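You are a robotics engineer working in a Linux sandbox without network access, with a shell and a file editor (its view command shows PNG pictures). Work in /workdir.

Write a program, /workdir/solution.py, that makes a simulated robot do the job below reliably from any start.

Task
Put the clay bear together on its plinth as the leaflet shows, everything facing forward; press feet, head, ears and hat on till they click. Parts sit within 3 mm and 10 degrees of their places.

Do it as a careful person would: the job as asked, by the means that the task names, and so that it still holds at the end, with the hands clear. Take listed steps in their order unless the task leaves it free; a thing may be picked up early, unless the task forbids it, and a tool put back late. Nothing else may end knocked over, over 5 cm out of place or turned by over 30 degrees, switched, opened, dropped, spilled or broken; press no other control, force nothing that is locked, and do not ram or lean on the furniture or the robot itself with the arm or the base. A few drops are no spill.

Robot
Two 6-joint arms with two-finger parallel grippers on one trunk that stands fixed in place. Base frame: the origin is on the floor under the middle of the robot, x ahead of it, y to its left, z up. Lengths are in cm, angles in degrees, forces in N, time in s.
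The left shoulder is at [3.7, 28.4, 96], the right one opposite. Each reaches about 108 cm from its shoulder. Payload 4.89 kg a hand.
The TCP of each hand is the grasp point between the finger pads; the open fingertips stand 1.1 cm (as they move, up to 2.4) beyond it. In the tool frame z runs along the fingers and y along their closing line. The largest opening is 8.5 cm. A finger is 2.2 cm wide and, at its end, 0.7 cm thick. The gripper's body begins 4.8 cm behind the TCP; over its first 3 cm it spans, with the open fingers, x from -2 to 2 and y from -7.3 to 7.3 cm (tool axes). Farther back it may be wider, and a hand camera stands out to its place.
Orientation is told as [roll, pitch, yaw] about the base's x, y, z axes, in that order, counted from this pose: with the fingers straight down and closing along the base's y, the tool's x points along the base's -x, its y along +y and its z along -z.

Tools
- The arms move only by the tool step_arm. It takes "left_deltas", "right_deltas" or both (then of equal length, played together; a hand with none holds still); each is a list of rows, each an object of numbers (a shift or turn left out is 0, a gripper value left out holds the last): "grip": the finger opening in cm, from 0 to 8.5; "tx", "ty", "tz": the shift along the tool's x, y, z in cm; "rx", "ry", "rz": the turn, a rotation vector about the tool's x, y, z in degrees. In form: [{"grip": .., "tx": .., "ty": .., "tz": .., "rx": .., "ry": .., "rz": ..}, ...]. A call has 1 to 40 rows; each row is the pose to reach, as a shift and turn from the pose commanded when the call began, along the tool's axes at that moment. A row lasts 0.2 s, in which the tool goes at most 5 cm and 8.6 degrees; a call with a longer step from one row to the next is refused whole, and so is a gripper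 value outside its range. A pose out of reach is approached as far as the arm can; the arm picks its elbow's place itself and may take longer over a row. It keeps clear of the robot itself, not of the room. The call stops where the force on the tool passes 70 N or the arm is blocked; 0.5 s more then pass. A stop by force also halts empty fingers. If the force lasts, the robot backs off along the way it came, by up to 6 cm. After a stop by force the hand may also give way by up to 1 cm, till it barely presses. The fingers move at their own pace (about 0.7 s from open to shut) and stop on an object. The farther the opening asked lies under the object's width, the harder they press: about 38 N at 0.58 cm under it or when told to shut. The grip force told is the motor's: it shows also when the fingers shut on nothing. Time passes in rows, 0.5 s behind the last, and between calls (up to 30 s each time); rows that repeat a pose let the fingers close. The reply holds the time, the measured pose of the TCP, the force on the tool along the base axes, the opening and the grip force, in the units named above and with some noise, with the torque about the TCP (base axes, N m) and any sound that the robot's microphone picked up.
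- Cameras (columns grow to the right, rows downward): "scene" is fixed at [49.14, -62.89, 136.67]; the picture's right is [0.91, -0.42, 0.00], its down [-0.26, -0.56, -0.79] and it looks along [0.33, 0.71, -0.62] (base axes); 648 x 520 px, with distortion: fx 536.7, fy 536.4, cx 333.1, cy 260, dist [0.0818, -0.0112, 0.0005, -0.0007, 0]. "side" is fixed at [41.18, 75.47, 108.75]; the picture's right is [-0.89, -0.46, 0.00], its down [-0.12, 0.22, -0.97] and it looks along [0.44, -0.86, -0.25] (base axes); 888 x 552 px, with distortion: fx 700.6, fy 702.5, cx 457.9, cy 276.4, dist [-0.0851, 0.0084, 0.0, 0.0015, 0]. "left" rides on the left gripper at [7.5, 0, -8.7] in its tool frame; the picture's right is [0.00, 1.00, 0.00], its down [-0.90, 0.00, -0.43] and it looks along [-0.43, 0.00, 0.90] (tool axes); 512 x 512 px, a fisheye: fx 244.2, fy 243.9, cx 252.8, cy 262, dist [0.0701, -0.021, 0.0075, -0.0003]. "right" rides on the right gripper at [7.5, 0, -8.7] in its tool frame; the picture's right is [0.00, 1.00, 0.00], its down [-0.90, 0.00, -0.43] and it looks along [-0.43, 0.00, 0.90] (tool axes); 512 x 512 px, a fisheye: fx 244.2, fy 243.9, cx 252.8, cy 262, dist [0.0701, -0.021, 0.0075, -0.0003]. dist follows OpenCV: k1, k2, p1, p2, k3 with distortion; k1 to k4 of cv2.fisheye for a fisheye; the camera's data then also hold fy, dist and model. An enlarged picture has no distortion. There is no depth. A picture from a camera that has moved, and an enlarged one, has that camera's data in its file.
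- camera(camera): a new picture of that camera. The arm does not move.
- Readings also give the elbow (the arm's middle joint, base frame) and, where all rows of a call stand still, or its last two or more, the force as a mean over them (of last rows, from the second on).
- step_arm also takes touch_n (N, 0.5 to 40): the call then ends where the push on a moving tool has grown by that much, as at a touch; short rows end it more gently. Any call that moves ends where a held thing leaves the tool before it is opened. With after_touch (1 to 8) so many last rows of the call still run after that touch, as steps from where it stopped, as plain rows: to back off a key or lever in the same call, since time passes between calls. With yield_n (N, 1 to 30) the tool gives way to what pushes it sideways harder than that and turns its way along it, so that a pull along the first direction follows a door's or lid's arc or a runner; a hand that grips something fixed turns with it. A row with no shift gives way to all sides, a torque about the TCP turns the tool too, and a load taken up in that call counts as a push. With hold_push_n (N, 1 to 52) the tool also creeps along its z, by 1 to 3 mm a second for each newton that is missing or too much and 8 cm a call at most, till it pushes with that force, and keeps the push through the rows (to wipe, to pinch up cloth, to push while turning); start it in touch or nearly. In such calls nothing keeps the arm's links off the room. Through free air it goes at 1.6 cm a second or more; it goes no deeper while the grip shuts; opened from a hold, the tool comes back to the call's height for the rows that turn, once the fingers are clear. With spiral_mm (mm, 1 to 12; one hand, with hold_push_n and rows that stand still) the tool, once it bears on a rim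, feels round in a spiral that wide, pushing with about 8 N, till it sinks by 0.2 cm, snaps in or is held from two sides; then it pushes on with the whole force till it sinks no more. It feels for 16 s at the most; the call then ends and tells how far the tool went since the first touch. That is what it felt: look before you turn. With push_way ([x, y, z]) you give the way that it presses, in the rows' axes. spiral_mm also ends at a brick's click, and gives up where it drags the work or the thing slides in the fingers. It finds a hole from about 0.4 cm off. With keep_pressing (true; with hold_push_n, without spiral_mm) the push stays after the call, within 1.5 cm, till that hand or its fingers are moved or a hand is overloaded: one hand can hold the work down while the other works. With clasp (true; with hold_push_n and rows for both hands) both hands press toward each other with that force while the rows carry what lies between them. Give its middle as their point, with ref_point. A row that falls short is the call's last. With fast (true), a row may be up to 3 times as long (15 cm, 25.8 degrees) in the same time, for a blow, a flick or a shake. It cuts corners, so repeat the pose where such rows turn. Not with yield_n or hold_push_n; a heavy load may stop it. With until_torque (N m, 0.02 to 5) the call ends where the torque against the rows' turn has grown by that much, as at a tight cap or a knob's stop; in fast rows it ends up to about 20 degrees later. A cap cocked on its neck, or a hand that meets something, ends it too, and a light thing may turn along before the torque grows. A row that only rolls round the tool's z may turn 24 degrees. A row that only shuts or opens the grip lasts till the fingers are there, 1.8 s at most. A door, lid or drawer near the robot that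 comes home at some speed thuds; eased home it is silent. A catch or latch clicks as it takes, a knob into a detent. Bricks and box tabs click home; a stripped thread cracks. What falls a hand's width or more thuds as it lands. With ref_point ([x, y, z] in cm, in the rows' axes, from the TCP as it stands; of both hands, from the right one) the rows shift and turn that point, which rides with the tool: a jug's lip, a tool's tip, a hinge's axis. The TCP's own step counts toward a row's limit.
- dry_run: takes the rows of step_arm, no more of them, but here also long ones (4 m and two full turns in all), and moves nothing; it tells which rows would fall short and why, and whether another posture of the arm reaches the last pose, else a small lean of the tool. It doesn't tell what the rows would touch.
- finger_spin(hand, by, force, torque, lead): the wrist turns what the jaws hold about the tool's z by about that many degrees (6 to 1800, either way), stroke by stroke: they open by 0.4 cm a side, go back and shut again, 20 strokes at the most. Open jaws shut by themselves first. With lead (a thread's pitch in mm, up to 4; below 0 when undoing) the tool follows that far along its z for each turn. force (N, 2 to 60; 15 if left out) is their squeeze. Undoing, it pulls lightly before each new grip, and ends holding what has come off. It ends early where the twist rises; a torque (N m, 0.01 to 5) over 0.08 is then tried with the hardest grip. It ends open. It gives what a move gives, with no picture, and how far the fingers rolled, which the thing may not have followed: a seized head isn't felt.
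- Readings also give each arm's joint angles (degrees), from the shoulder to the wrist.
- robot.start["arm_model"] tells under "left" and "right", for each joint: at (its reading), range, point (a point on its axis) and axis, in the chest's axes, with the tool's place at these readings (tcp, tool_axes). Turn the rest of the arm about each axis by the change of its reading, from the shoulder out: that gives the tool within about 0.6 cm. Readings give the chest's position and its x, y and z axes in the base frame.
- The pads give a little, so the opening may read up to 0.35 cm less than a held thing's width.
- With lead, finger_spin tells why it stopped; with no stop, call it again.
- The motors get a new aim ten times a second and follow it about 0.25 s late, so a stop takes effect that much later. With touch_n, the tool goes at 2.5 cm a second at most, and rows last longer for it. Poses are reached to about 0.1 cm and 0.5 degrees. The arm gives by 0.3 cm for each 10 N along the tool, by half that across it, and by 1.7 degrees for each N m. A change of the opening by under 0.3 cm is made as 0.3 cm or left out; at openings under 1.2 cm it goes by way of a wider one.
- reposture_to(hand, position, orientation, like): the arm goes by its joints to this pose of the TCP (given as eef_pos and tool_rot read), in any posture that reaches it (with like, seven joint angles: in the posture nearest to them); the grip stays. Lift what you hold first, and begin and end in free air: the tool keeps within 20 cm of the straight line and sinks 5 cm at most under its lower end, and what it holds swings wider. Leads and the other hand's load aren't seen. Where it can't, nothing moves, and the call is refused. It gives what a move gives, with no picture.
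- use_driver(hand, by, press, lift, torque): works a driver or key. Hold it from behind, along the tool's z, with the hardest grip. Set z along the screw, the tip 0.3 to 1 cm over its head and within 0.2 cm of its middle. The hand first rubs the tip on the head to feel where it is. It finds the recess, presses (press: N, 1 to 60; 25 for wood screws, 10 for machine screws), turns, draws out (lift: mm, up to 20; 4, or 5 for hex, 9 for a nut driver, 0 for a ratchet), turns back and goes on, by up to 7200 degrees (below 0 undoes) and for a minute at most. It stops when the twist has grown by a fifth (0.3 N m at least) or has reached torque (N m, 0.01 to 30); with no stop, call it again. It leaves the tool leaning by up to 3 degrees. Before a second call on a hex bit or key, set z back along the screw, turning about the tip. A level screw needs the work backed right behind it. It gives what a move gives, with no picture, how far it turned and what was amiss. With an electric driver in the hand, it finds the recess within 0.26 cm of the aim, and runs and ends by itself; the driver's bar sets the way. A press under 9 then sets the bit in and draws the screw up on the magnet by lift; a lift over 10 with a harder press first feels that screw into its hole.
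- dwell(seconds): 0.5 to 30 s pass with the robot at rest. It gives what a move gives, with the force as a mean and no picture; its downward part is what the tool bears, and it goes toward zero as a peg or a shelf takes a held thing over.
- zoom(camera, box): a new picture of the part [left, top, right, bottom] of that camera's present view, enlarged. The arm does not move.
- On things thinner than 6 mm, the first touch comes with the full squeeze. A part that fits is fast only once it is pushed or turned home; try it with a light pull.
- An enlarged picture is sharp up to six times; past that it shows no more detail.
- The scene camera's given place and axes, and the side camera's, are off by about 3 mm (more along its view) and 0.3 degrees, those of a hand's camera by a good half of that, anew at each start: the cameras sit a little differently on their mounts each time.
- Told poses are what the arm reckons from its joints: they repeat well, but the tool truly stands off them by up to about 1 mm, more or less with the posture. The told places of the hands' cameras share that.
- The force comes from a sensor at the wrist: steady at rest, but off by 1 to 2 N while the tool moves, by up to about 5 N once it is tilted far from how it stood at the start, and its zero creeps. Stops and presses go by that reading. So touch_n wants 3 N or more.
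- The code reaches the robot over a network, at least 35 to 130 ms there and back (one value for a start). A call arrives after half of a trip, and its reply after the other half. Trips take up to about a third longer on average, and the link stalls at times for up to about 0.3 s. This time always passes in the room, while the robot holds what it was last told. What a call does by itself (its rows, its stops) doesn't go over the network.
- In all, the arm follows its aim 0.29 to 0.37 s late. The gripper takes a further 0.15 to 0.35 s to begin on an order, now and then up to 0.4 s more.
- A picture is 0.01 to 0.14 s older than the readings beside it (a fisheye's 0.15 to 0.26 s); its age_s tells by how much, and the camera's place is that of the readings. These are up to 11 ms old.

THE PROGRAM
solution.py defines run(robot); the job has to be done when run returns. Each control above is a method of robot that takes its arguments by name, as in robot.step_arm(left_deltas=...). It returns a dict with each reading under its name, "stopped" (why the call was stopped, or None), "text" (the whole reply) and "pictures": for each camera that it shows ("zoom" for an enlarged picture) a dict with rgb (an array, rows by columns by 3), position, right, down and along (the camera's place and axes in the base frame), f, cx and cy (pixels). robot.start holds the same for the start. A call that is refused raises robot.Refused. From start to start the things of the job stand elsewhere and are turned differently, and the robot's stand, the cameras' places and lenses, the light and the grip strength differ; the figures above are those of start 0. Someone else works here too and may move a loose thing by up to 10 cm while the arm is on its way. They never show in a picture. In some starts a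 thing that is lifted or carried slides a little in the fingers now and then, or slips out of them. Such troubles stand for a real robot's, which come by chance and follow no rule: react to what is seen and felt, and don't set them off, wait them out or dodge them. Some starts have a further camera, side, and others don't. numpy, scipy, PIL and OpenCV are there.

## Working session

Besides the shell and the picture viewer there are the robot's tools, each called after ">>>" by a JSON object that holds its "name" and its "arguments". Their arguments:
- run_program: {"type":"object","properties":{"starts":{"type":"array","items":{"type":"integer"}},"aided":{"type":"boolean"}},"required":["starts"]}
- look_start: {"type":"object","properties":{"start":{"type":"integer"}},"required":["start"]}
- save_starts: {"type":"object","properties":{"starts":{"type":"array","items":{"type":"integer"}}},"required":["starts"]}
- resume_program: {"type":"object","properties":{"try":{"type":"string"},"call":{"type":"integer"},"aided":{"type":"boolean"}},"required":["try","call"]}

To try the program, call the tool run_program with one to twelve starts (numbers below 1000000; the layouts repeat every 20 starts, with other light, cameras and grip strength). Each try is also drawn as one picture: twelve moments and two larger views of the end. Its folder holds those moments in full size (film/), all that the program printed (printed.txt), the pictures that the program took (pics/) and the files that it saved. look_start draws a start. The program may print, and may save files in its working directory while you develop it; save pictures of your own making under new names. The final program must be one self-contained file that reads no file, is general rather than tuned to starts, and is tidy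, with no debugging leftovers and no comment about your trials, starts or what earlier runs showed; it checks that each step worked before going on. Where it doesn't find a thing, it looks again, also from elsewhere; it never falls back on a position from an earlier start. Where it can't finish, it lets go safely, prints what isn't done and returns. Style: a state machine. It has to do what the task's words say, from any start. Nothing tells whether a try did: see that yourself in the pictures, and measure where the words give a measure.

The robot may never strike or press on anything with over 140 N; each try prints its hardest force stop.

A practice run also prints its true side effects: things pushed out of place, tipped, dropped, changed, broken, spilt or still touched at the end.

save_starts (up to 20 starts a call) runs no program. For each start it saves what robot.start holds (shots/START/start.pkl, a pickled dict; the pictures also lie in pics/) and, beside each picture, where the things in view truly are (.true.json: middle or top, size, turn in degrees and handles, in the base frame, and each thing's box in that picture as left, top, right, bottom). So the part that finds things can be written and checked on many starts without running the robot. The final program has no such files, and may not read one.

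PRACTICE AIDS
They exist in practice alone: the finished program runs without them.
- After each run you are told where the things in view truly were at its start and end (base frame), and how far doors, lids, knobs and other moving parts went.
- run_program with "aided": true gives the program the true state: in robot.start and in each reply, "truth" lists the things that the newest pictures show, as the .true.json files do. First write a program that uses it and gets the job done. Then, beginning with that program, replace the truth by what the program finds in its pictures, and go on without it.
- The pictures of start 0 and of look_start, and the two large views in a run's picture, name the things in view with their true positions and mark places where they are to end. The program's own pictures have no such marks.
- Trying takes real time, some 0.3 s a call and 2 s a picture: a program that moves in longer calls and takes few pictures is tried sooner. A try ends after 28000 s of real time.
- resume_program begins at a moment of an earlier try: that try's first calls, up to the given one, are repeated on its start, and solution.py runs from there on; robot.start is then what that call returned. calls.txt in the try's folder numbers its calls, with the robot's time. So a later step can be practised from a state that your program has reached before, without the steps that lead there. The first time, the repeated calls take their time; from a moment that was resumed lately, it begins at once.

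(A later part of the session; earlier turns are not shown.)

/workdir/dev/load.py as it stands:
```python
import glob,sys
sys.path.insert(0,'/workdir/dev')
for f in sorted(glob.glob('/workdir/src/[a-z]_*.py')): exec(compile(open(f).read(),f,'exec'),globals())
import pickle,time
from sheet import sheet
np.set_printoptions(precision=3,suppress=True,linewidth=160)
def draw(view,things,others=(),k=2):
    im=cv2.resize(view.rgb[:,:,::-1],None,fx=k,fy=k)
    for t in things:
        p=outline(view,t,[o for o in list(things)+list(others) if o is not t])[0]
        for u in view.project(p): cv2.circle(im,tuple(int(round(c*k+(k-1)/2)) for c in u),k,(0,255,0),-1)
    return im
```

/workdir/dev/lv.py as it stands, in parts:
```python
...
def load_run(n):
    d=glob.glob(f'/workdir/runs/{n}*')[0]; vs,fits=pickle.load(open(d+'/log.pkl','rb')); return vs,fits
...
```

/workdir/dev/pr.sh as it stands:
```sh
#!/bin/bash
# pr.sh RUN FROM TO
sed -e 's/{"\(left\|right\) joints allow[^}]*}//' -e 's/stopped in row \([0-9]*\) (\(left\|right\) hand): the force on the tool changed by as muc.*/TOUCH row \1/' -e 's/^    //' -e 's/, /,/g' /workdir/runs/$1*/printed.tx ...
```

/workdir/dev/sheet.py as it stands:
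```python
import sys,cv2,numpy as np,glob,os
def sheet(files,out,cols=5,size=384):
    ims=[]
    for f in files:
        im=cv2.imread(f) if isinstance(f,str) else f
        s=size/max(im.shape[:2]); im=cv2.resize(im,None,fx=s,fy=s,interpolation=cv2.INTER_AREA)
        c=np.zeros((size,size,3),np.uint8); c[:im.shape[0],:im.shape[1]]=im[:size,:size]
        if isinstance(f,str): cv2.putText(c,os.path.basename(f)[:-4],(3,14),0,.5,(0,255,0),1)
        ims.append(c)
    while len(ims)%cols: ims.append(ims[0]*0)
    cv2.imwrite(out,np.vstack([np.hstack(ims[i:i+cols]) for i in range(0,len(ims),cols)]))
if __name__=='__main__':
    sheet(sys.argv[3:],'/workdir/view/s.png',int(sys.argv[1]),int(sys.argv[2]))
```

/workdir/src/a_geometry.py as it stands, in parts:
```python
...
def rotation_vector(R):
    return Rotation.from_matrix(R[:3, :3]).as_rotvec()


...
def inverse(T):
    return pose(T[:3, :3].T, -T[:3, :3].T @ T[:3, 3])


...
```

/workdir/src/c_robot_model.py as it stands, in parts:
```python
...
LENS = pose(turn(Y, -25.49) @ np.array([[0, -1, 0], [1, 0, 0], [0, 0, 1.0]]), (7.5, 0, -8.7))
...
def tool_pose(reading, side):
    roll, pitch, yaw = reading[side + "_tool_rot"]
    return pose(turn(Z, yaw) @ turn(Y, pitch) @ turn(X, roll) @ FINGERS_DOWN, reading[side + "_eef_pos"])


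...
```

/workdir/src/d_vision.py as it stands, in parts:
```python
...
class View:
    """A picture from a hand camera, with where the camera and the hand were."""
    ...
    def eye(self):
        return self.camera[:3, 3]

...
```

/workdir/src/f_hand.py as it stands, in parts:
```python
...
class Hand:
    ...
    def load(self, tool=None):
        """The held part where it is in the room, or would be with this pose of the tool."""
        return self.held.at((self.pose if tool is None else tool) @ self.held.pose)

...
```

```bash
cd /workdir && dev/pr.sh 009 1 124 | grep -v "^[lr] [0-9]* rows\|^\[" | cut -c1-160
```

```text
fit#0 find_figure plinth v[0,1] a=0.51 d=[-0.0,0.33,-0.75] r=[-0.0,-0.0,-0.0] at [67.0,-4.67,78.39] yaw -0.0 
fit#1 plinth_yaws plinth v[2] a=0.35 d=[0.22,0.35,0.0] r=[-0.0,0.0,-28.9] at [67.21,-4.32,78.4] yaw -28.9 ERR [0.41,-0.32,-0.3] y-90t0
fit#2 plinth_yaws plinth v[3] a=0.71 d=[0.01,0.13,-0.0] r=[-0.0,-0.0,10.9] at [67.0,-4.54,78.39] yaw 10.9 ERR [0.2,-0.54,-0.31] y-90t0
fit#3 fit_figure plinth v[2,3] a=0.58 d=[0.04,0.17,-0.09] r=[-0.0,-0.0,1.8] at [67.04,-4.5,78.3] yaw -90.2 ERR [0.24,-0.5,-0.4] y-90t0
fit#4 fit_figure plinth v[2,3] a=0.38 d=[0.03,0.15,-0.05] r=[-0.0,-0.0,0.6] at [67.03,-4.53,78.35] yaw 2.6 ERR [0.23,-0.53,-0.35] y-90t0
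fit#5 fit_figure plinth v[2,3] a=0.45 d=[0.02,0.13,-0.02] r=[0.0,0.0,5.4] at [67.02,-4.54,78.37] yaw 173.4 ERR [0.22,-0.54,-0.33] y-90t0
fit#6 fit_figure plinth v[2,3] a=0.44 d=[0.02,0.14,-0.03] r=[-0.0,-0.0,-0.7] at [67.02,-4.53,78.36] yaw 13.3 ERR [0.22,-0.53,-0.34] y-90t0
fit#7 fit_figure plinth v[2,3] a=0.53 d=[0.04,0.16,-0.08] r=[-0.0,-0.0,-7.4] at [67.04,-4.51,78.31] yaw -87.4 ERR [0.24,-0.51,-0.39] y-90t0
fit#8 find_leaflets leaflet v[0,1] a=0.64 d=[-0.05,0.56,-0.01] r=[-0.0,0.0,-0.4] at [93.79,5.04,86.37] yaw -86.4 ERR [-2.11,-0.86,-0.43] y-87t0
fit#9 find_leaflets leaflet v[0,1] a=0.24 d=[0.55,-1.26,0.1] r=[-0.0,-0.0,2.5] at [94.4,-73.76,86.47] yaw -87.5 ERR [-1.5,-79.66,-0.33] y-87t0
identify red [57.8,15.3,74.2] v[4] -> ('body',False,[57.5,15.7,76.0],[0.0,0.0,1.0],-62)
identify blue [49.3,-1.3,74.2] v[] -> None
identify red [75.5,-32.2,74.2] v[5,6] -> ('head',True,[74.1,-29.6,75.8],[0.0,-0.0,-1.0],-147)
identify red [47.2,7.1,74.2] v[] -> None
identify yellow [51.9,-10.7,74.2] v[7] -> ('hat',False,[51.6,-9.9,74.1],[0.0,1.0,0.0],7)
identify red [53.4,-19.1,74.2] v[8] -> ('foot',False,[53.2,-19.2,74.1],[-0.0,-0.0,-1.0],-122)
identify red [80.8,3.1,74.2] v[9,10] -> ('arm',True,[80.1,3.8,75.1],[-0.0,-0.0,-1.0],126)
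identify red [67.1,26.0,74.2] v[11] -> ('arm',True,[66.9,26.0,75.1],[-0.0,-0.0,-1.0],107)
identify red [68.2,7.3,74.2] v[12,13] -> ('ear',False,[68.4,6.9,73.8],[0.0,1.0,0.0],-69)
identify red [65.2,-20.2,74.2] v[14,15] -> ('ear',True,[65.3,-20.6,73.8],[-0.0,1.0,0.0],-128)
identify yellow [51.5,-2.6,74.2] v[] -> None
identify yellow [101.3,34.8,74.2] v[16] -> None
identify yellow [70.4,-2.0,74.2] v[17,18] -> None
identify red [57.5,15.7,76.0] v[4,19] -> ('body',False,[57.5,15.7,76.0],[0.0,-0.0,-1.0],-67)
identify red [57.5,15.7,76.0] v[4,19,20] -> ('body',False,[57.5,15.9,76.0],[-0.0,0.0,-1.0],-59)
identify red [57.5,15.9,76.0] v[19,20,21] -> ('body',True,[57.5,15.9,76.0],[0.0,0.0,-1.0],-59)
identify yellow [51.6,-9.9,74.1] v[7,22] -> ('hat',True,[51.6,-9.8,74.1],[-0.0,1.0,0.0],20)
identify red [53.2,-19.2,74.1] v[8,23] -> ('foot',True,[53.3,-19.3,74.2],[-0.0,0.0,-1.0],-122)
identify red [68.4,6.9,73.8] v[12,13,24] -> ('ear',False,[68.3,6.9,73.8],[-0.0,1.0,-0.0],111)
identify red [68.3,6.9,73.8] v[13,24,25] -> ('ear',True,[68.2,7.4,73.8],[0.0,1.0,-0.0],110)
identify blue [49.3,-1.3,74.2] v[26] -> ('collar',True,[49.6,-1.8,73.7],[-0.0,-0.0,-1.0],64)
identify red [47.2,7.1,74.2] v[27] -> ('foot',False,[46.4,7.2,74.7],[-0.0,-1.0,-0.0],-50)
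identify red [46.4,7.2,74.7] v[27,28] -> ('foot',False,[47.0,7.3,74.1],[-0.0,-0.0,1.0],71)
identify red [47.0,7.3,74.1] v[27,28,29] -> ('foot',False,[47.0,7.3,74.1],[-0.0,-0.0,1.0],71)
fit#10 <genexpr> plinth v[30] a=0.55 d=[0.04,-0.01,-0.0] r=[-0.0,-0.0,-0.1] at [66.91,-4.07,78.67] yaw -90.3 ERR [0.11,-0.07,-0.03] y-90t0
fit#11 <genexpr> plinth v[31] a=0.62 d=[-0.06,0.17,0.0] r=[-0.0,-0.0,0.3] at [66.82,-3.9,78.67] yaw -89.9 ERR [0.02,0.1,-0.03] y-90t0
fit#12 <genexpr> plinth v[32] a=0.63 d=[-0.0,0.03,-0.0] r=[-0.0,-0.0,0.3] at [66.88,-4.04,78.67] yaw -90.0 ERR [0.08,-0.04,-0.03] y-90t0
fit#13 <genexpr> plinth v[33] a=0.54 d=[0.02,-0.03,0.0] r=[-0.0,-0.0,-0.0] at [66.9,-4.1,78.67] yaw -90.2 ERR [0.1,-0.1,-0.03] y-90t0
fit#14 <genexpr> plinth v[34] a=0.61 d=[-0.09,-0.09,-0.0] r=[0.0,0.0,-0.1] at [66.78,-4.15,78.67] yaw -90.3 ERR [-0.02,-0.15,-0.03] y-90t0
fit#15 <genexpr> plinth v[35] a=0.67 d=[-0.02,-0.01,-0.0] r=[0.0,-0.0,-0.2] at [66.86,-4.07,78.67] yaw -90.4 ERR [0.06,-0.07,-0.03] y-90t0
  level 73.52 ['[-0.09,-0.02,0.11] r[0.3,0.1,0.2]','[0.26,0.02,-0.25] r[-0.1,0.3,0.1]']
  PLAN left foot right from [53.1,-18.8,74.5] cost 0.3 w 2.6 lean 0/0 tip [0.0,0.0,0.15]
fit#16 approach foot v[36] a=0.77 d=[0.01,-0.01,0.0] r=[-0.0,-0.0,-0.1] at [53.08,-18.77,74.52] yaw -121.5 ERR [0.08,-0.07,0.02] y-121t0
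fit#17 grasp foot v[37] a=0.64 d=[-0.03,-0.06,0.0] r=[-0.0,-0.0,0.1] at [53.06,-18.83,74.52] yaw -121.3 ERR [0.06,-0.13,0.02] y-121t0
fit#18 feel_hold foot v[38] a=0.76 d=[0.05,-0.04,0.02] r=[0.1,-0.1,0.2] at [68.86,-6.35,85.01] yaw -90.3 ERR [0.06,-0.05,0.01] y-90t0
fit#19 fit_figure plinth v[38] a=0.71 d=[-0.04,-0.01,-0.0] r=[-0.0,0.0,-0.2] at [66.84,-4.08,78.67] yaw -90.4 ERR [0.04,-0.08,-0.03] y-90t0
fit#20 feel_hold foot v[39] a=0.52 d=[0.03,-0.0,0.02] r=[-0.0,0.6,0.2] at [62.88,-6.29,77.37] yaw -90.7 ERR [-0.02,-0.09,-0.03] y-90t0
fit#21 fit_figure plinth v[38,39] a=0.66 d=[-0.02,0.01,-0.0] r=[-0.0,0.0,-0.0] at [66.82,-4.07,78.67] yaw -90.4 ERR [0.02,-0.07,-0.03] y-90t0
  depth 0.60 to_go 0.12 beside 0.01 turned 0.4
  depth 0.60 to_go 0.12 beside 0.01 turned 0.4
  depth 0.60 to_go 0.12 beside 0.01 turned 0.4
fit#22 fit_figure plinth v[40] a=0.54 d=[0.03,-0.02,0.0] r=[-0.0,-0.0,0.3] at [66.85,-4.09,78.67] yaw -90.1 ERR [0.05,-0.09,-0.03] y-90t0
fit#23 <genexpr> foot v[40] a=0.62 d=[-0.01,-0.0,0.05] r=[-0.3,-0.5,0.2] at [62.92,-6.29,76.37] yaw -90.3 ERR [0.02,-0.09,0.07] y-90t0
fit#24 <genexpr> foot v[40] a=0.64 d=[-0.01,-0.0,0.04] r=[-0.4,-0.4,0.0] at [62.92,-6.29,76.37] yaw -90.1 ERR [0.02,-0.09,0.07] y-90t0
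  judge left foot [0.04,0.01,0.58]
the left foot is on
  PLAN restage foot left from [46.5,7.4,74.5] cost 5.5 w 3.2 lean 52/38 tip [0.48,0.0,0.98]
fit#25 approach foot v[41] a=0.22 d=[0.43,-0.28,-0.0] r=[0.0,-0.0,-7.5] at [46.95,7.09,74.52] yaw 68.7 ERR [-0.05,-0.21,0.02] y-110t0
fit#26 approach foot v[41] a=0.18 d=[0.43,-0.19,-0.12] r=[0.5,0.2,-6.6] at [46.95,7.18,74.4] yaw 69.6 ERR [-0.05,-0.12,-0.1] y-110t0
approach: the foot is no longer as it lay
```

```bash
cd /workdir && dev/pr.sh 009 150 409 | grep -v "^[lr] [0-9]* rows  t\|^\[\|^[lr] 1[45] rows {'touch_n': [48]" | sed -e 's/ w=.*sq=[0-9.]*//' -e 's/ at \[[^]]*\]//' -e "s/{'touch_n': \([0-9]*\)}/T\1/" | cut -c1-130
```

```text
  PLAN right foot left from [47.1,7.2,74.5] cost 0.4 w 2.6 lean 1/0 tip [0.0,0.0,0.19]
fit#39 approach foot v[49] a=0.66 d=[-0.03,0.04,0.0] r=[-0.0,-0.0,-0.2] yaw -110.1 ERR [0.04,-0.03,0.01] y-110t0
fit#40 grasp foot v[50] a=0.53 d=[0.02,0.04,0.0] r=[-0.0,-0.0,1.0] yaw -109.1 ERR [0.06,0.01,0.01] y-110t0
fit#41 feel_hold foot v[51] a=0.60 d=[-0.0,-0.01,-0.0] r=[-0.0,-0.4,0.5] yaw -90.2 ERR [0.03,0.03,0.05] y-91t1
fit#42 fit_figure plinth v[51] a=0.66 d=[-0.06,0.06,-0.0] r=[0.0,-0.0,0.2] yaw -89.8 ERR [0.05,-0.02,-0.03] y-90t0
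fit#43 feel_hold foot v[52] a=0.48 d=[0.02,-0.05,0.01] r=[-0.0,0.1,0.4] yaw -90.2 ERR [0.04,-0.03,0.03] y-90t1
fit#44 feel_hold foot v[52] a=0.44 d=[0.01,-0.05,0.02] r=[-0.0,0.0,0.4] yaw -90.1 ERR [0.04,-0.03,0.02] y-90t1
fit#45 feel_hold foot v[52] a=0.37 d=[0.1,-0.04,0.13] r=[-0.1,6.1,0.1] yaw -89.9 ERR [-0.05,-0.02,-0.09] y-90t1
fit#46 feel_hold foot v[52] a=0.00 d=[0.0,0.0,0.0] r=[0.0,0.0,0.0] yaw -89.9 ERR [0.05,0.02,0.04] y-90t1
fit#47 feel_hold foot v[52] a=0.00 d=[0.0,0.0,0.0] r=[0.0,0.0,0.0] yaw -89.7 ERR [0.06,0.02,0.64] y-90t1
fit#48 feel_hold foot v[52] a=0.00 d=[0.0,0.0,0.0] r=[0.0,0.0,0.0] yaw -89.8 ERR [-0.2,0.02,0.59] y-90t1
fit#49 feel_hold foot v[52] a=0.00 d=[0.0,0.0,0.0] r=[0.0,0.0,0.0] yaw -89.9 ERR [0.31,0.02,0.58] y-90t1
fit#50 feel_hold foot v[52] a=0.28 d=[-0.18,-0.04,-0.31] r=[-0.0,-2.9,-0.0] yaw -89.7 ERR [0.23,-0.02,-0.25] y-90t1
fit#51 feel_hold foot v[52] a=0.00 d=[0.0,0.0,0.0] r=[0.0,0.0,0.0] yaw -89.8 ERR [0.3,0.02,-0.5] y-90t1
fit#52 feel_hold foot v[52] a=0.23 d=[-0.28,-0.03,-0.13] r=[0.1,-13.7,-0.3] yaw -89.5 ERR [0.08,-0.01,-0.37] y-90t1
fit#53 feel_hold foot v[52] a=0.00 d=[0.0,0.0,0.0] r=[0.0,0.0,0.0] yaw -89.7 ERR [0.65,0.01,0.04] y-90t1
fit#54 feel_hold foot v[52] a=0.00 d=[0.0,0.0,0.0] r=[0.0,0.0,0.0] yaw -89.8 ERR [0.6,0.01,0.29] y-90t1
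fit#55 feel_hold foot v[52] a=0.00 d=[0.0,0.0,0.0] r=[0.0,0.0,0.0] yaw -89.9 ERR [0.6,0.01,-0.22] y-90t1
fit#56 feel_hold foot v[52] a=0.00 d=[0.0,0.0,0.0] r=[0.0,0.0,0.0] yaw -89.7 ERR [0.66,0.01,0.64] y-90t1
fit#57 feel_hold foot v[52] a=0.00 d=[0.0,0.0,0.0] r=[0.0,0.0,0.0] yaw -89.8 ERR [0.35,0.02,0.84] y-90t1
fit#58 feel_hold foot v[52] a=0.00 d=[0.0,0.0,0.0] r=[0.0,0.0,0.0] yaw -89.9 ERR [0.85,0.01,0.33] y-90t1
fit#59 feel_hold foot v[52] a=0.00 d=[0.0,0.0,0.0] r=[0.0,0.0,0.0] yaw -89.7 ERR [0.65,0.01,-0.56] y-90t1
fit#60 feel_hold foot v[52] a=0.00 d=[0.0,0.0,0.0] r=[0.0,0.0,0.0] yaw -89.8 ERR [0.85,0.01,-0.25] y-90t1
fit#61 feel_hold foot v[52] a=0.00 d=[0.0,0.0,0.0] r=[0.0,0.0,0.0] yaw -89.9 ERR [0.34,0.02,-0.76] y-90t1
fit#62 feel_hold foot v[52] a=0.00 d=[0.0,0.0,0.0] r=[0.0,0.0,0.0] yaw -89.7 ERR [-0.55,0.03,0.05] y-90t1
fit#63 feel_hold foot v[52] a=0.00 d=[0.0,0.0,0.0] r=[0.0,0.0,0.0] yaw -89.8 ERR [-0.49,0.03,-0.21] y-90t1
fit#64 feel_hold foot v[52] a=0.15 d=[-0.01,-0.01,-0.02] r=[-0.1,-5.5,-0.2] yaw -89.7 ERR [-0.48,0.01,0.32] y-90t1
fit#65 feel_hold foot v[52] a=0.23 d=[-0.17,-0.02,-0.09] r=[-0.0,1.1,-0.1] yaw -89.7 ERR [-0.37,0.01,0.74] y-90t1
fit#66 feel_hold foot v[52] a=0.00 d=[0.0,0.0,0.0] r=[0.0,0.0,0.0] yaw -89.8 ERR [-0.74,0.03,0.34] y-90t1
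fit#67 feel_hold foot v[52] a=0.00 d=[0.0,0.0,0.0] r=[0.0,0.0,0.0] yaw -89.9 ERR [-0.23,0.02,0.84] y-90t1
fit#68 feel_hold foot v[52] a=0.00 d=[0.0,0.0,0.0] r=[0.0,0.0,0.0] yaw -89.7 ERR [-0.55,0.03,-0.55] y-90t1
fit#69 feel_hold foot v[52] a=0.00 d=[0.0,0.0,0.0] r=[0.0,0.0,0.0] yaw -89.8 ERR [-0.24,0.02,-0.75] y-90t1
fit#70 feel_hold foot v[52] a=0.00 d=[0.0,0.0,0.0] r=[0.0,0.0,0.0] yaw -89.9 ERR [-0.75,0.03,-0.24] y-90t1
fit#71 fit_figure plinth v[51,52] a=0.59 d=[0.03,-0.01,0.0] r=[0.0,-0.0,0.0] yaw -89.8 ERR [0.08,-0.04,-0.03] y-90t0
l 12 rows T7 t=204.2 p=[62.99,-1.79,78.03] F=[0.0,0.0,1.2] TOUCH row 11
  depth 0.61 to_go 0.11 beside 0.04 turned 0.4
  depth 0.61 to_go 0.11 beside 0.04 turned 0.4
  depth 0.61 to_go 0.11 beside 0.04 turned 0.4
l 16 rows T18 t=206.7 p=[63.0,-1.76,77.89] F=[-1.6,3.0,1.1] TOUCH row 9
fit#72 fit_figure plinth v[53] a=0.65 d=[-0.01,0.0,0.0] r=[0.0,0.0,-0.1] yaw -90.0 ERR [0.07,-0.04,-0.03] y-90t0
fit#73 <genexpr> foot v[53] a=0.63 d=[-0.01,0.01,0.04] r=[-0.1,-0.3,0.0] yaw -89.7 ERR [0.04,-0.03,0.07] y-90t0
fit#74 <genexpr> foot v[53] a=0.61 d=[-0.01,0.01,0.04] r=[-0.1,-0.2,0.2] yaw -89.8 ERR [0.04,-0.03,0.07] y-90t0
  judge right foot [0.04,0.01,0.39]
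the right foot is on
  PLAN body left from [57.3,15.8,76.3] cost 0.1 w 4.8 lean 0/0 tip [0.0,0.0,2.3]
fit#75 approach body v[54] a=0.59 d=[-0.09,0.07,0.0] r=[0.0,-0.0,-0.2] yaw -59.5 ERR [0.06,0.04,0.02] y-59t0
fit#76 grasp body v[55] a=0.52 d=[0.0,-0.02,0.0] r=[0.0,-0.0,0.1] yaw -59.4 ERR [-0.04,0.02,0.02] y-59t0
fit#77 feel_hold body v[56] a=0.51 d=[0.03,-0.04,0.01] r=[-0.3,-0.0,-0.0] yaw -90.1 ERR [-0.04,0.1,0.07] y-90t0
fit#78 fit_figure plinth v[56] a=0.48 d=[-0.01,0.15,0.0] r=[-0.0,0.0,-0.5] yaw -90.4 ERR [0.06,0.12,-0.03] y-90t0
fit#79 feel_hold body v[57] a=0.49 d=[-0.0,0.02,-0.01] r=[-0.1,0.2,0.0] yaw -90.5 ERR [0.0,0.04,0.05] y-90t0
fit#80 feel_hold body v[57] a=0.59 d=[0.07,0.01,-0.07] r=[0.3,0.2,-0.0] yaw -90.5 ERR [-0.0,0.11,0.11] y-90t0
fit#81 feel_hold body v[57] a=0.17 d=[-0.12,-0.02,-0.15] r=[0.0,1.0,-0.2] yaw -90.3 ERR [-0.04,-0.08,0.19] y-90t0
fit#82 feel_hold body v[57] a=0.09 d=[-0.29,0.02,-0.01] r=[-0.2,-2.0,-0.1] yaw -90.4 ERR [-0.0,-0.25,0.05] y-90t0
fit#83 feel_hold body v[57] a=0.52 d=[0.09,0.01,0.5] r=[0.3,-0.0,0.0] yaw -90.5 ERR [-0.0,0.13,0.14] y-90t0
fit#84 feel_hold body v[57] a=0.17 d=[0.01,-0.02,0.08] r=[-0.1,1.4,0.0] yaw -90.5 ERR [-0.04,0.3,0.51] y-90t0
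fit#85 feel_hold body v[57] a=0.12 d=[0.02,0.01,0.32] r=[-0.3,-0.7,-0.1] yaw -90.4 ERR [-0.01,-0.19,0.26] y-90t0
fit#86 feel_hold body v[57] a=0.26 d=[-0.12,0.01,-0.09] r=[0.0,-1.0,-0.3] yaw -90.2 ERR [-0.0,-0.08,-0.47] y-90t0
fit#87 feel_hold body v[57] a=0.09 d=[-0.06,-0.03,-0.03] r=[0.1,4.1,-0.4] yaw -90.1 ERR [-0.05,-0.27,-0.48] y-90t0
fit#88 feel_hold body v[57] a=0.00 d=[0.0,0.0,0.0] r=[0.0,0.0,0.0] yaw -90.6 ERR [-0.02,0.3,-0.5] y-90t0
fit#89 feel_hold body v[57] a=0.24 d=[0.24,0.02,0.25] r=[0.2,5.0,-0.0] yaw -90.5 ERR [-0.0,-0.31,-0.21] y-90t0
fit#90 feel_hold body v[57] a=0.23 d=[0.16,-0.02,0.28] r=[0.1,2.0,-0.3] yaw -90.1 ERR [-0.04,-0.35,0.02] y-90t0
fit#91 feel_hold body v[57] a=0.16 d=[0.11,0.02,0.01] r=[-0.0,-0.6,-0.2] yaw -90.4 ERR [0.0,-0.39,-0.22] y-90t0
fit#92 feel_hold body v[57] a=0.15 d=[0.06,0.03,0.02] r=[0.0,-3.2,-0.0] yaw -90.5 ERR [0.01,-0.5,0.63] y-90t0
fit#93 feel_hold body v[57] a=0.18 d=[-0.1,-0.02,-0.04] r=[-0.2,-0.1,-0.1] yaw -90.4 ERR [-0.03,-0.35,0.88] y-90t0
fit#94 feel_hold body v[57] a=0.00 d=[0.0,0.0,0.0] r=[0.0,0.0,0.0] yaw -90.6 ERR [-0.02,-0.76,0.33] y-90t0
fit#95 feel_hold body v[57] a=0.17 d=[-0.07,0.0,-0.11] r=[0.2,-3.3,-0.1] yaw -90.4 ERR [-0.03,-0.62,-0.44] y-90t0
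fit#96 feel_hold body v[57] a=0.21 d=[0.07,-0.02,0.01] r=[-0.0,-0.6,-0.3] yaw -90.1 ERR [-0.04,-0.69,-0.26] y-90t0
fit#97 feel_hold body v[57] a=0.14 d=[-0.24,0.01,-0.21] r=[0.1,-2.6,0.0] yaw -90.6 ERR [-0.01,-0.49,-0.54] y-90t0
fit#98 feel_hold body v[57] a=0.58 d=[-0.51,0.01,-0.09] r=[0.3,0.1,-0.0] yaw -90.5 ERR [-0.0,0.13,0.13] y-90t0
fit#99 feel_hold body v[57] a=0.14 d=[-0.09,-0.01,-0.03] r=[-0.2,4.7,-0.3] yaw -90.2 ERR [-0.03,0.5,-0.17] y-90t0
fit#100 feel_hold body v[57] a=0.09 d=[-0.08,-0.02,-0.07] r=[0.0,-2.0,0.1] yaw -90.7 ERR [-0.03,0.51,0.37] y-90t0
fit#101 feel_hold body v[57] a=0.30 d=[-0.08,0.02,0.17] r=[-0.0,2.1,0.1] yaw -90.6 ERR [0.01,0.56,0.47] y-90t0
fit#102 feel_hold body v[57] a=0.11 d=[-0.13,-0.02,-0.04] r=[-0.2,4.7,-0.1] yaw -90.5 ERR [-0.02,0.71,0.38] y-90t0
fit#103 feel_hold body v[57] a=0.00 d=[0.0,0.0,0.0] r=[0.0,0.0,0.0] yaw -90.6 ERR [-0.01,0.33,0.84] y-90t0
fit#104 feel_hold body v[57] a=0.10 d=[-0.05,0.01,-0.06] r=[0.0,-3.2,-0.3] yaw -90.2 ERR [-0.01,0.59,-0.49] y-90t0
fit#105 feel_hold body v[57] a=0.11 d=[-0.05,-0.03,0.01] r=[-0.0,4.3,-0.4] yaw -90.0 ERR [-0.05,0.29,-0.76] y-90t0
fit#106 feel_hold body v[57] a=0.13 d=[0.08,0.03,0.09] r=[0.2,1.9,0.3] yaw -91.0 ERR [0.02,0.92,-0.33] y-90t0
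fit#107 fit_figure plinth v[56,57] a=0.47 d=[0.01,-0.01,0.0] r=[0.0,0.0,0.0] yaw -90.4 ERR [0.06,0.11,-0.03] y-90t0
l 12 rows T7 t=236.8 p=[67.32,-3.95,87.09] F=[0.5,0.2,-1.1]  
  depth 1.14 to_go 7.36 beside 0.04 turned 0.2
  depth 1.14 to_go 7.36 beside 0.04 turned 0.2
l 30 rows T7 t=242.8 p=[67.31,-3.94,79.75] F=[0.2,0.0,0.6] TOUCH row 27
fit#108 fit_figure plinth v[58] a=0.50 d=[-0.02,0.02,0.0] r=[-0.0,0.0,0.3] yaw -90.1 ERR [0.04,0.13,-0.03] y-90t0
fit#109 <genexpr> body v[58] a=0.69 d=[-0.01,0.02,0.02] r=[-0.0,-0.3,-0.4] yaw -90.7 ERR [0.03,0.13,0.06] y-91t0
fit#110 <genexpr> body v[58] a=0.69 d=[-0.01,0.0,0.04] r=[-0.1,-0.4,-0.5] yaw -90.7 ERR [0.03,0.13,0.06] y-91t0
  judge body [0.04,0.01,0.7]
the body is on
  PLAN right arm left from [66.6,25.9,75.5] cost 0.1 w 2.25 lean 0/0 tip [-0.3,0.0,1.0]
fit#111 approach arm v[59] a=0.69 d=[0.14,0.1,0.0] r=[-0.0,0.0,0.2] yaw 106.8 ERR [0.21,0.08,-0.03] y-74t0
fit#112 grasp arm v[60] a=0.45 d=[0.11,0.09,0.0] r=[-0.0,-0.0,0.4] yaw 107.2 ERR [0.22,0.17,-0.03] y-73t0
fit#113 feel_hold arm v[61] a=0.50 d=[0.1,0.09,0.06] r=[-0.2,0.4,0.0] yaw -90.6 ERR [0.04,0.03,-0.06] y89t0
fit#114 fit_figure plinth v[61] a=0.50 d=[0.04,0.02,0.0] r=[-0.0,0.0,0.1] yaw -90.0 ERR [0.08,0.15,-0.03] y-90t0
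fit#115 track body v[61] a=0.52 d=[0.0,0.0,0.01] r=[0.1,0.0,0.1] yaw -90.5 ERR [0.09,0.15,0.03] y-91t0
fit#116 feel_hold arm v[62] a=0.70 d=[-0.01,0.0,-0.0] r=[0.1,0.0,0.3] yaw -90.9 ERR [0.01,0.09,0.01] y89t0
fit#117 fit_figure plinth v[61,62] a=0.49 d=[-0.06,-0.06,0.0] r=[-0.0,-0.0,0.0] yaw -90.0 ERR [0.02,0.09,-0.03] y-90t0
fit#118 track body v[61,62] a=0.57 d=[-0.0,0.02,0.0] r=[0.1,-0.0,-0.0] yaw -90.5 ERR [0.03,0.11,0.03] y-91t0
l 8 rows T4 t=283.6 p=[67.32,1.27,80.13] F=[0.7,0.0,-0.3]  
fit#119 fit_figure plinth v[63] a=0.55 d=[0.03,-0.01,-0.0] r=[-0.0,-0.0,0.2] yaw -89.9 ERR [0.05,0.08,-0.03] y-90t0
fit#120 track body v[63] a=0.00 d=[0.0,0.0,0.0] r=[0.0,0.0,0.0] yaw -90.3 ERR [0.06,0.1,0.03] y-91t0
  depth 0.59 to_go 1.41 beside 0.06 turned 0.4
  depth 0.59 to_go 1.41 beside 0.06 turned 0.4
l 11 rows T4 t=286.6 p=[67.34,-0.25,80.09] F=[-0.5,3.2,-0.4]  
fit#121 fit_figure plinth v[64] a=0.42 d=[-0.03,0.08,-0.0] r=[-0.0,-0.0,0.3] yaw -89.5 ERR [0.02,0.16,-0.03] y-90t0
fit#122 track body v[64] a=0.48 d=[-0.01,-0.06,0.05] r=[0.1,0.1,0.1] yaw -90.0 ERR [0.02,0.12,0.08] y-90t0
fit#123 <genexpr> arm v[64] a=0.73 d=[0.01,0.01,-0.04] r=[0.7,0.3,0.7] yaw -89.5 ERR [0.02,0.18,0.04] y91t1
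fit#124 <genexpr> arm v[64] a=0.70 d=[0.01,-0.01,-0.06] r=[0.3,0.3,0.3] yaw -89.6 ERR [0.02,0.2,0.08] y91t1
  judge right arm [-0.05,0.11,0.75]
the right arm is on
  PLAN left arm left from [79.4,4.0,75.5] cost 0.2 w 2.25 lean 0/0 tip [0.3,0.0,1.0]
fit#125 approach arm v[65] a=0.79 d=[-0.11,0.07,0.0] r=[0.0,0.0,-0.2] yaw 124.6 ERR [0.01,0.01,-0.03] y-55t0
fit#126 grasp arm v[66] a=0.62 d=[0.02,-0.02,0.0] r=[0.0,0.0,0.1] yaw 124.8 ERR [0.02,-0.01,-0.03] y-55t0
fit#127 feel_hold arm v[67] a=0.61 d=[0.05,-0.11,0.04] r=[0.2,-0.1,0.1] yaw -90.2 ERR [0.22,-0.04,0.15] y90t1
fit#128 fit_figure plinth v[67] a=0.54 d=[0.21,-0.16,0.0] r=[-0.0,0.0,-0.5] yaw -90.1 ERR [0.24,0.0,-0.03] y-90t0
fit#129 track body v[67] a=0.55 d=[0.01,0.0,0.0] r=[-0.1,-0.0,0.6] yaw -89.9 ERR [0.24,-0.04,0.08] y-90t0
fit#130 feel_hold arm v[68] a=0.55 d=[0.05,-0.04,0.03] r=[0.2,0.0,-0.1] yaw -89.6 ERR [0.21,-0.04,0.17] y90t1
fit#131 fit_figure plinth v[67,68] a=0.52 d=[0.02,0.04,0.0] r=[-0.0,0.0,-0.0] yaw -90.1 ERR [0.26,0.04,-0.03] y-90t0
fit#132 track body v[67,68] a=0.65 d=[-0.0,-0.01,0.0] r=[-0.1,-0.0,0.0] yaw -89.8 ERR [0.26,-0.01,0.09] y-90t0
l 8 rows T4 t=317.3 p=[67.24,-9.03,80.16] F=[1.3,0.1,-0.2]  
fit#133 fit_figure plinth v[69] a=0.48 d=[-0.01,0.02,-0.0] r=[0.0,-0.0,0.2] yaw -89.9 ERR [0.24,0.06,-0.03] y-90t0
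fit#134 track body v[69] a=0.00 d=[0.0,0.0,0.0] r=[0.0,0.0,0.0] yaw -89.7 ERR [0.24,0.01,0.08] y-90t0
  depth 0.66 to_go 1.34 beside 0.04 turned 0.5
  depth 0.66 to_go 1.34 beside 0.04 turned 0.5
l 11 rows T4 t=320.4 p=[67.23,-7.68,80.18] F=[0.3,-2.5,-0.3]  
fit#135 fit_figure plinth v[70] a=0.44 d=[-0.0,-0.03,-0.0] r=[-0.0,0.0,0.1] yaw -89.8 ERR [0.24,0.03,-0.03] y-90t0
fit#136 track body v[70] a=0.51 d=[0.0,0.04,0.02] r=[-0.1,-0.0,-0.2] yaw -89.7 ERR [0.24,0.01,0.1] y-90t0
fit#137 <genexpr> arm v[70] a=0.52 d=[0.03,0.03,-0.0] r=[-0.5,-1.2,0.6] yaw -89.5 ERR [0.26,-0.09,0.16] y91t1
fit#138 <genexpr> arm v[70] a=0.61 d=[-0.0,0.01,-0.01] r=[-0.4,-1.1,0.3] yaw -89.5 ERR [0.26,-0.08,0.14] y91t1
  judge left arm [-0.02,0.03,1.17]
the left arm is on
  PLAN collar left from [49.3,-1.3,74.0] cost 0.6 w 4.2 lean 0/0 tip [0.0,-0.0,0.16]
fit#139 approach collar v[71] a=0.82 d=[-0.05,0.04,-0.0] r=[0.0,0.0,0.2] yaw 64.6 ERR [0.01,-0.01,-0.03] y64t0
fit#140 grasp collar v[72] a=0.53 d=[-0.0,-0.05,0.0] r=[-0.0,-0.0,0.3] yaw 64.8 ERR [0.01,0.05,-0.03] y65t0
fit#141 feel_hold collar v[73] a=0.18 d=[0.03,-0.03,0.02] r=[-0.2,-0.3,0.2] yaw -90.0 ERR [0.05,0.04,-0.05] y-90t0
fit#142 feel_hold collar v[73] a=0.34 d=[0.07,-0.18,-0.0] r=[0.1,-0.5,0.2] yaw -90.0 ERR [0.09,0.18,-0.02] y-90t0
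fit#143 feel_hold collar v[73] a=0.18 d=[-0.02,-0.16,-0.03] r=[-0.2,13.1,0.1] yaw -89.8 ERR [0.0,0.16,-0.0] y-90t0
fit#144 feel_hold collar v[73] a=0.00 d=[0.0,0.0,0.0] r=[0.0,0.0,0.0] yaw -89.9 ERR [0.02,0.01,-0.03] y-90t0
fit#145 feel_hold collar v[73] a=0.00 d=[0.0,0.0,0.0] r=[0.0,0.0,0.0] yaw -89.8 ERR [0.02,0.0,0.57] y-90t0
fit#146 feel_hold collar v[73] a=0.00 d=[0.0,0.0,0.0] r=[0.0,0.0,0.0] yaw -89.8 ERR [0.28,0.0,0.51] y-90t0
fit#147 feel_hold collar v[73] a=0.00 d=[0.0,0.0,0.0] r=[0.0,0.0,0.0] yaw -89.9 ERR [-0.23,0.0,0.52] y-90t0
fit#148 feel_hold collar v[73] a=0.25 d=[-0.17,-0.16,-0.22] r=[-0.0,-3.4,-0.1] yaw -89.7 ERR [-0.15,0.17,-0.41] y-90t0
fit#149 feel_hold collar v[73] a=0.15 d=[0.02,-0.15,0.01] r=[-0.1,-0.2,-0.2] yaw -89.6 ERR [-0.21,0.16,-0.58] y-90t0
fit#150 feel_hold collar v[73] a=0.00 d=[0.0,0.0,0.0] r=[0.0,0.0,0.0] yaw -89.9 ERR [0.27,0.01,-0.57] y-90t0
fit#151 feel_hold collar v[73] a=0.00 d=[0.0,0.0,0.0] r=[0.0,0.0,0.0] yaw -89.8 ERR [-0.58,0.01,-0.03] y-90t0
fit#152 feel_hold collar v[73] a=0.00 d=[0.0,0.0,0.0] r=[0.0,0.0,0.0] yaw -89.8 ERR [-0.52,0.01,0.23] y-90t0
fit#153 feel_hold collar v[73] a=0.00 d=[0.0,0.0,0.0] r=[0.0,0.0,0.0] yaw -89.9 ERR [-0.52,0.01,-0.28] y-90t0
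fit#154 feel_hold collar v[73] a=0.00 d=[0.0,0.0,0.0] r=[0.0,0.0,0.0] yaw -89.8 ERR [-0.58,0.01,0.57] y-90t0
fit#155 feel_hold collar v[73] a=0.00 d=[0.0,0.0,0.0] r=[0.0,0.0,0.0] yaw -89.8 ERR [-0.27,0.0,0.77] y-90t0
fit#156 feel_hold collar v[73] a=0.00 d=[0.0,0.0,0.0] r=[0.0,0.0,0.0] yaw -89.9 ERR [-0.77,0.01,0.26] y-90t0
fit#157 feel_hold collar v[73] a=0.25 d=[0.11,-0.14,0.08] r=[-0.2,-3.7,0.3] yaw -90.1 ERR [-0.47,0.15,-0.71] y-90t0
fit#158 feel_hold collar v[73] a=0.00 d=[0.0,0.0,0.0] r=[0.0,0.0,0.0] yaw -89.8 ERR [-0.78,0.01,-0.32] y-90t0
fit#159 feel_hold collar v[73] a=0.00 d=[0.0,0.0,0.0] r=[0.0,0.0,0.0] yaw -89.9 ERR [-0.27,0.01,-0.83] y-90t0
fit#160 feel_hold collar v[73] a=0.00 d=[0.0,0.0,0.0] r=[0.0,0.0,0.0] yaw -89.8 ERR [0.62,0.0,-0.03] y-90t0
fit#161 feel_hold collar v[73] a=0.00 d=[0.0,0.0,0.0] r=[0.0,0.0,0.0] yaw -89.8 ERR [0.57,0.0,-0.28] y-90t0
fit#162 feel_hold collar v[73] a=0.00 d=[0.0,0.0,0.0] r=[0.0,0.0,0.0] yaw -89.9 ERR [0.57,0.0,0.22] y-90t0
fit#163 feel_hold collar v[73] a=0.25 d=[-0.03,-0.11,-0.02] r=[-0.2,2.5,0.1] yaw -89.9 ERR [0.6,0.11,0.59] y-90t0
fit#164 feel_hold collar v[73] a=0.00 d=[0.0,0.0,0.0] r=[0.0,0.0,0.0] yaw -89.8 ERR [0.82,-0.0,0.26] y-90t0
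fit#165 feel_hold collar v[73] a=0.11 d=[0.06,0.02,0.04] r=[-0.0,-8.1,0.0] yaw -89.9 ERR [0.37,-0.03,0.72] y-90t0
fit#166 feel_hold collar v[73] a=0.00 d=[0.0,0.0,0.0] r=[0.0,0.0,0.0] yaw -89.8 ERR [0.62,0.0,-0.63] y-90t0
fit#167 feel_hold collar v[73] a=0.00 d=[0.0,0.0,0.0] r=[0.0,0.0,0.0] yaw -89.8 ERR [0.31,0.01,-0.83] y-90t0
fit#168 feel_hold collar v[73] a=0.00 d=[0.0,0.0,0.0] r=[0.0,0.0,0.0] yaw -89.9 ERR [0.82,0.0,-0.32] y-90t0
fit#169 fit_figure plinth v[73] a=0.52 d=[-0.02,0.16,0.0] r=[-0.0,-0.0,-0.0] yaw -89.9 ERR [0.23,0.19,-0.03] y-90t0
fit#170 feel_hold collar v[74] a=0.62 d=[0.0,-0.0,-0.01] r=[0.1,-0.0,0.1] yaw -90.0 ERR [0.17,0.19,-0.02] y-90t1
fit#171 fit_figure plinth v[73,74] a=0.43 d=[-0.01,0.07,-0.0] r=[-0.0,0.0,0.0] yaw -89.9 ERR [0.22,0.25,-0.03] y-90t0
l 12 rows T7 t=354.7 p=[67.37,-3.95,85.13] F=[0.8,0.0,-0.5]  
  depth 1.11 to_go 1.79 beside 0.05 turned 0.5
  depth 1.11 to_go 1.79 beside 0.05 turned 0.5
l 15 rows T7 t=358.0 p=[67.38,-3.95,83.34] F=[0.3,-0.3,0.8] TOUCH row 13
fit#172 fit_figure plinth v[75] a=0.38 d=[-0.0,-0.07,0.0] r=[-0.0,0.0,0.1] yaw -89.7 ERR [0.22,0.18,-0.03] y-90t0
fit#173 <genexpr> collar v[75] a=0.66 d=[0.01,0.04,-0.01] r=[0.3,-0.3,-0.7] yaw -90.1 ERR [0.17,0.21,0.06] y-90t0
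fit#174 <genexpr> collar v[75] a=0.74 d=[-0.01,0.03,0.03] r=[0.5,-0.1,-0.4] yaw -90.1 ERR [0.19,0.21,0.1] y-90t0
  judge collar [0.04,0.03,0.61]
the collar is on
```

```bash
cd /workdir && cat > /tmp/a.py <<'EOF'
exec(open('/workdir/dev/lv.py').read())
vs,fits=load_run('009')
for i in list(range(30,84)):
    d=vs[i]; e=(inverse(d['tool'])@d['told'])[:3,3]-LENS[:3,3]
    print(i,d['state'][:5],d['side'][0],e.round(2),end=' | ' if i%3 else '\n')
EOF
python3 /tmp/a.py; echo; grep -n "zoom" runs/009_start1/calls.txt | head -3; ls runs/009_start1/pics | head -4; cat runs/009_start1/pics/*zoom*.json | head -c 900
```

```text
30 calib l [-0.11  0.01 -0.04]
31 calib l [ 0.05  0.11 -0.11] | 32 calib l [-0.08  0.09 -0.11] | 33 calib r [-0.11 -0.07 -0.02]
34 calib r [ 0.05 -0.06 -0.12] | 35 calib r [-0.06 -0.11 -0.11] | 36 appro r [-0.08 -0.06 -0.09]
37 grasp r [-0.07 -0.08 -0.08] | 38 align r [-0.04 -0.12 -0.1 ] | 39 align r [-0.04 -0.11 -0.07]
40 inspe r [-0.01 -0.13 -0.1 ] | 41 appro l [0.12 0.02 0.01] | 42 surve l [-0.05  0.09 -0.04]
43 surve r [-0.02 -0.11 -0.08] | 44 surve l [-0.05  0.09 -0.04] | 45 surve r [-0.02 -0.12 -0.08]
46 surve l [-0.05  0.09 -0.04] | 47 surve r [-0.01 -0.12 -0.08] | 48 exami l [-0.08  0.08 -0.06]
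49 appro l [-0.02  0.12 -0.1 ] | 50 grasp l [-0.03  0.08 -0.11] | 51 align l [-0.04  0.1  -0.09]
52 align l [-0.04  0.06 -0.09] | 53 inspe l [-0.04  0.09 -0.07] | 54 appro l [ 0.03  0.09 -0.09]
55 grasp l [ 0.05  0.11 -0.08] | 56 align l [ 0.09  0.06 -0.08] | 57 align l [ 0.09  0.08 -0.1 ]
58 inspe l [ 0.09  0.03 -0.09] | 59 appro l [-0.05 -0.09 -0.09] | 60 grasp l [-0.07 -0.08 -0.11]
61 align l [ 0.1   0.04 -0.07] | 62 align l [ 0.09  0.05 -0.1 ] | 63 inser l [ 0.07  0.07 -0.08]
64 inspe l [ 0.11  0.02 -0.09] | 65 appro l [ 0.04  0.08 -0.11] | 66 grasp l [ 0.01  0.07 -0.11]
67 align l [-0.12 -0.05 -0.12] | 68 align l [-0.07 -0.08 -0.09] | 69 inser l [-0.07 -0.07 -0.1 ]
70 inspe l [-0.07 -0.06 -0.11] | 71 appro l [ 0.    0.08 -0.13] | 72 grasp l [-0.02  0.1  -0.08]
73 align l [ 0.06 -0.1  -0.11] | 74 align l [ 0.06 -0.09 -0.1 ] | 75 inspe l [ 0.05 -0.08 -0.11]
76 appro r [-0.02  0.12 -0.08] | 77 grasp r [-0.01  0.14 -0.1 ] | 78 align r [-0.12  0.05 -0.08]
79 align r [-0.13 -0.   -0.09] | 80 inspe r [-0.14  0.03 -0.08] | 81 appro r [-0.11  0.01 -0.1 ]
82 grasp r [-0.1   0.02 -0.1 ] | 83 inspe r [-0.1   0.03 -0.12] | 
5:5 5.9 s zoom
6:6 6.0 s zoom
7:7 6.8 s zoom
000_left.json
000_left.png
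000_right.json
000_right.png
{"position": [51.86, 20.09, 111.35], "right": [-0.0004, 1.0, -0.0035], "down": [0.676, 0.0028, 0.7369], "along": [0.7369, -0.002, -0.676], "f": 876.4, "cx": 897.5, "cy": 716.6, "age_s": 0.171}{"position": [51.79, -20.15, 111.34], "right": [0.0021, 1.0, 0.0002], "down": [0.6763, -0.0016, 0.7366], "along": [0.7366, -0.0015, -0.6763], "f": 991.5, "cx": -193.0, "cy": 771.1, "age_s": 0.247}{"position": [51.86, 20.09, 111.35], "right": [-0.0004, 1.0, -0.0035], "down": [0.6759, 0.0028, 0.737], "along": [0.737, -0.002, -0.6759], "f": 900.6, "cx": 419.3, "cy": 1008.8, "age_s": 0.182}{"position": [51.85, 20.09, 111.35], "right": [-0.0004, 1.0, -0.0035], "down": [0.676, 0.0028, 0.7369], "along": [0.737, -0.0021, -0.676], "f": 683.0, "cx": 1022.4, "cy": 457.2, "age_s": 0.161}{"position": [51.79, -20.15, 111.34], "right": [0.0021, 1.0, 0.0002], "down": [0.6763, -0.0016, 0.7366], "along": [0.7366, -0.
```

```bash
cd /workdir && cat > /tmp/a.py <<'EOF'
exec(open('/workdir/dev/lv.py').read())
for n in range(0,20,2):
    st=pickle.load(open(f'/workdir/shots/{n}/start.pkl','rb')); out=[]
    for side in('left','right'):
        T=tool_pose(st,side); v=View(st['pictures'][side],None,T,8.5); E=inverse(T@LENS)@v.told
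        out+=[(v.told[:3,3]-(T@LENS)[:3,3]).round(2),np.degrees(rotation_vector(E)).round(2)]
    print(n,*out)
vs,fits=load_run('009')
for side in('left','right'):
    D=[d for d in vs if d['side']==side]
    A=np.vstack([np.c_[d['tool'][:3,:3],np.eye(3)] for d in D]); b=np.concatenate([d['told'][:3,3]-d['tool'][:3,3] for d in D])
    x=np.linalg.lstsq(A,b,rcond=None)[0]; print(side,x.round(3),(A@x-b).std().round(3),abs(A@x-b).max().round(3))
    r=np.array([np.degrees(rotation_vector(inverse(d['tool']@LENS)@d['told'])) for d in D]); print(r.mean(0),r.std(0))
EOF
python3 /tmp/a.py
```

```text
0 [ 0.05 -0.01  0.07] [-0.    0.07 -0.04] [-0.08 -0.05  0.05] [-0.    0.12 -0.01]
2 [0.1  0.05 0.1 ] [ 0.02 -0.05 -0.01] [-0.02 -0.09  0.07] [-0.05  0.01 -0.04]
4 [0.07 0.01 0.08] [ 0.04 -0.01  0.06] [-0.07 -0.04  0.08] [-0.02 -0.01  0.06]
6 [ 0.08 -0.07  0.06] [-0.03 -0.08 -0.04] [-0.11  0.    0.07] [-0.   -0.06 -0.04]
8 [-0.01  0.08  0.07] [-0.08  0.01 -0.  ] [ 0.03 -0.06  0.06] [-0.04  0.01  0.04]
10 [-0.01  0.11  0.08] [-0.04  0.04  0.06] [ 0.05 -0.03  0.08] [-0.03  0.04  0.07]
12 [ 0.01 -0.1   0.12] [-0.06  0.02  0.05] [-0.12  0.02  0.05] [-0.02  0.01  0.04]
14 [-0.04  0.09  0.12] [ 0.09 -0.05 -0.05] [ 0.09 -0.08  0.1 ] [ 0.02  0.03 -0.08]
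16 [-0.05  0.01  0.07] [ 0.02  0.06 -0.1 ] [0.06 0.05 0.05] [-0.    0.02 -0.07]
18 [-0.08  0.02  0.11] [ 0.02 -0.   -0.  ] [0.04 0.07 0.06] [ 0.06  0.01 -0.01]
left [ 7.506 -0.003 -8.724  0.058  0.081  0.073] 0.018 0.059
[-0.015 -0.071 -0.026] [0.059 0.052 0.046]
right [ 7.508  0.    -8.728  0.032 -0.121  0.061] 0.016 0.075
[-0.005 -0.062 -0.016] [0.073 0.053 0.051]
```

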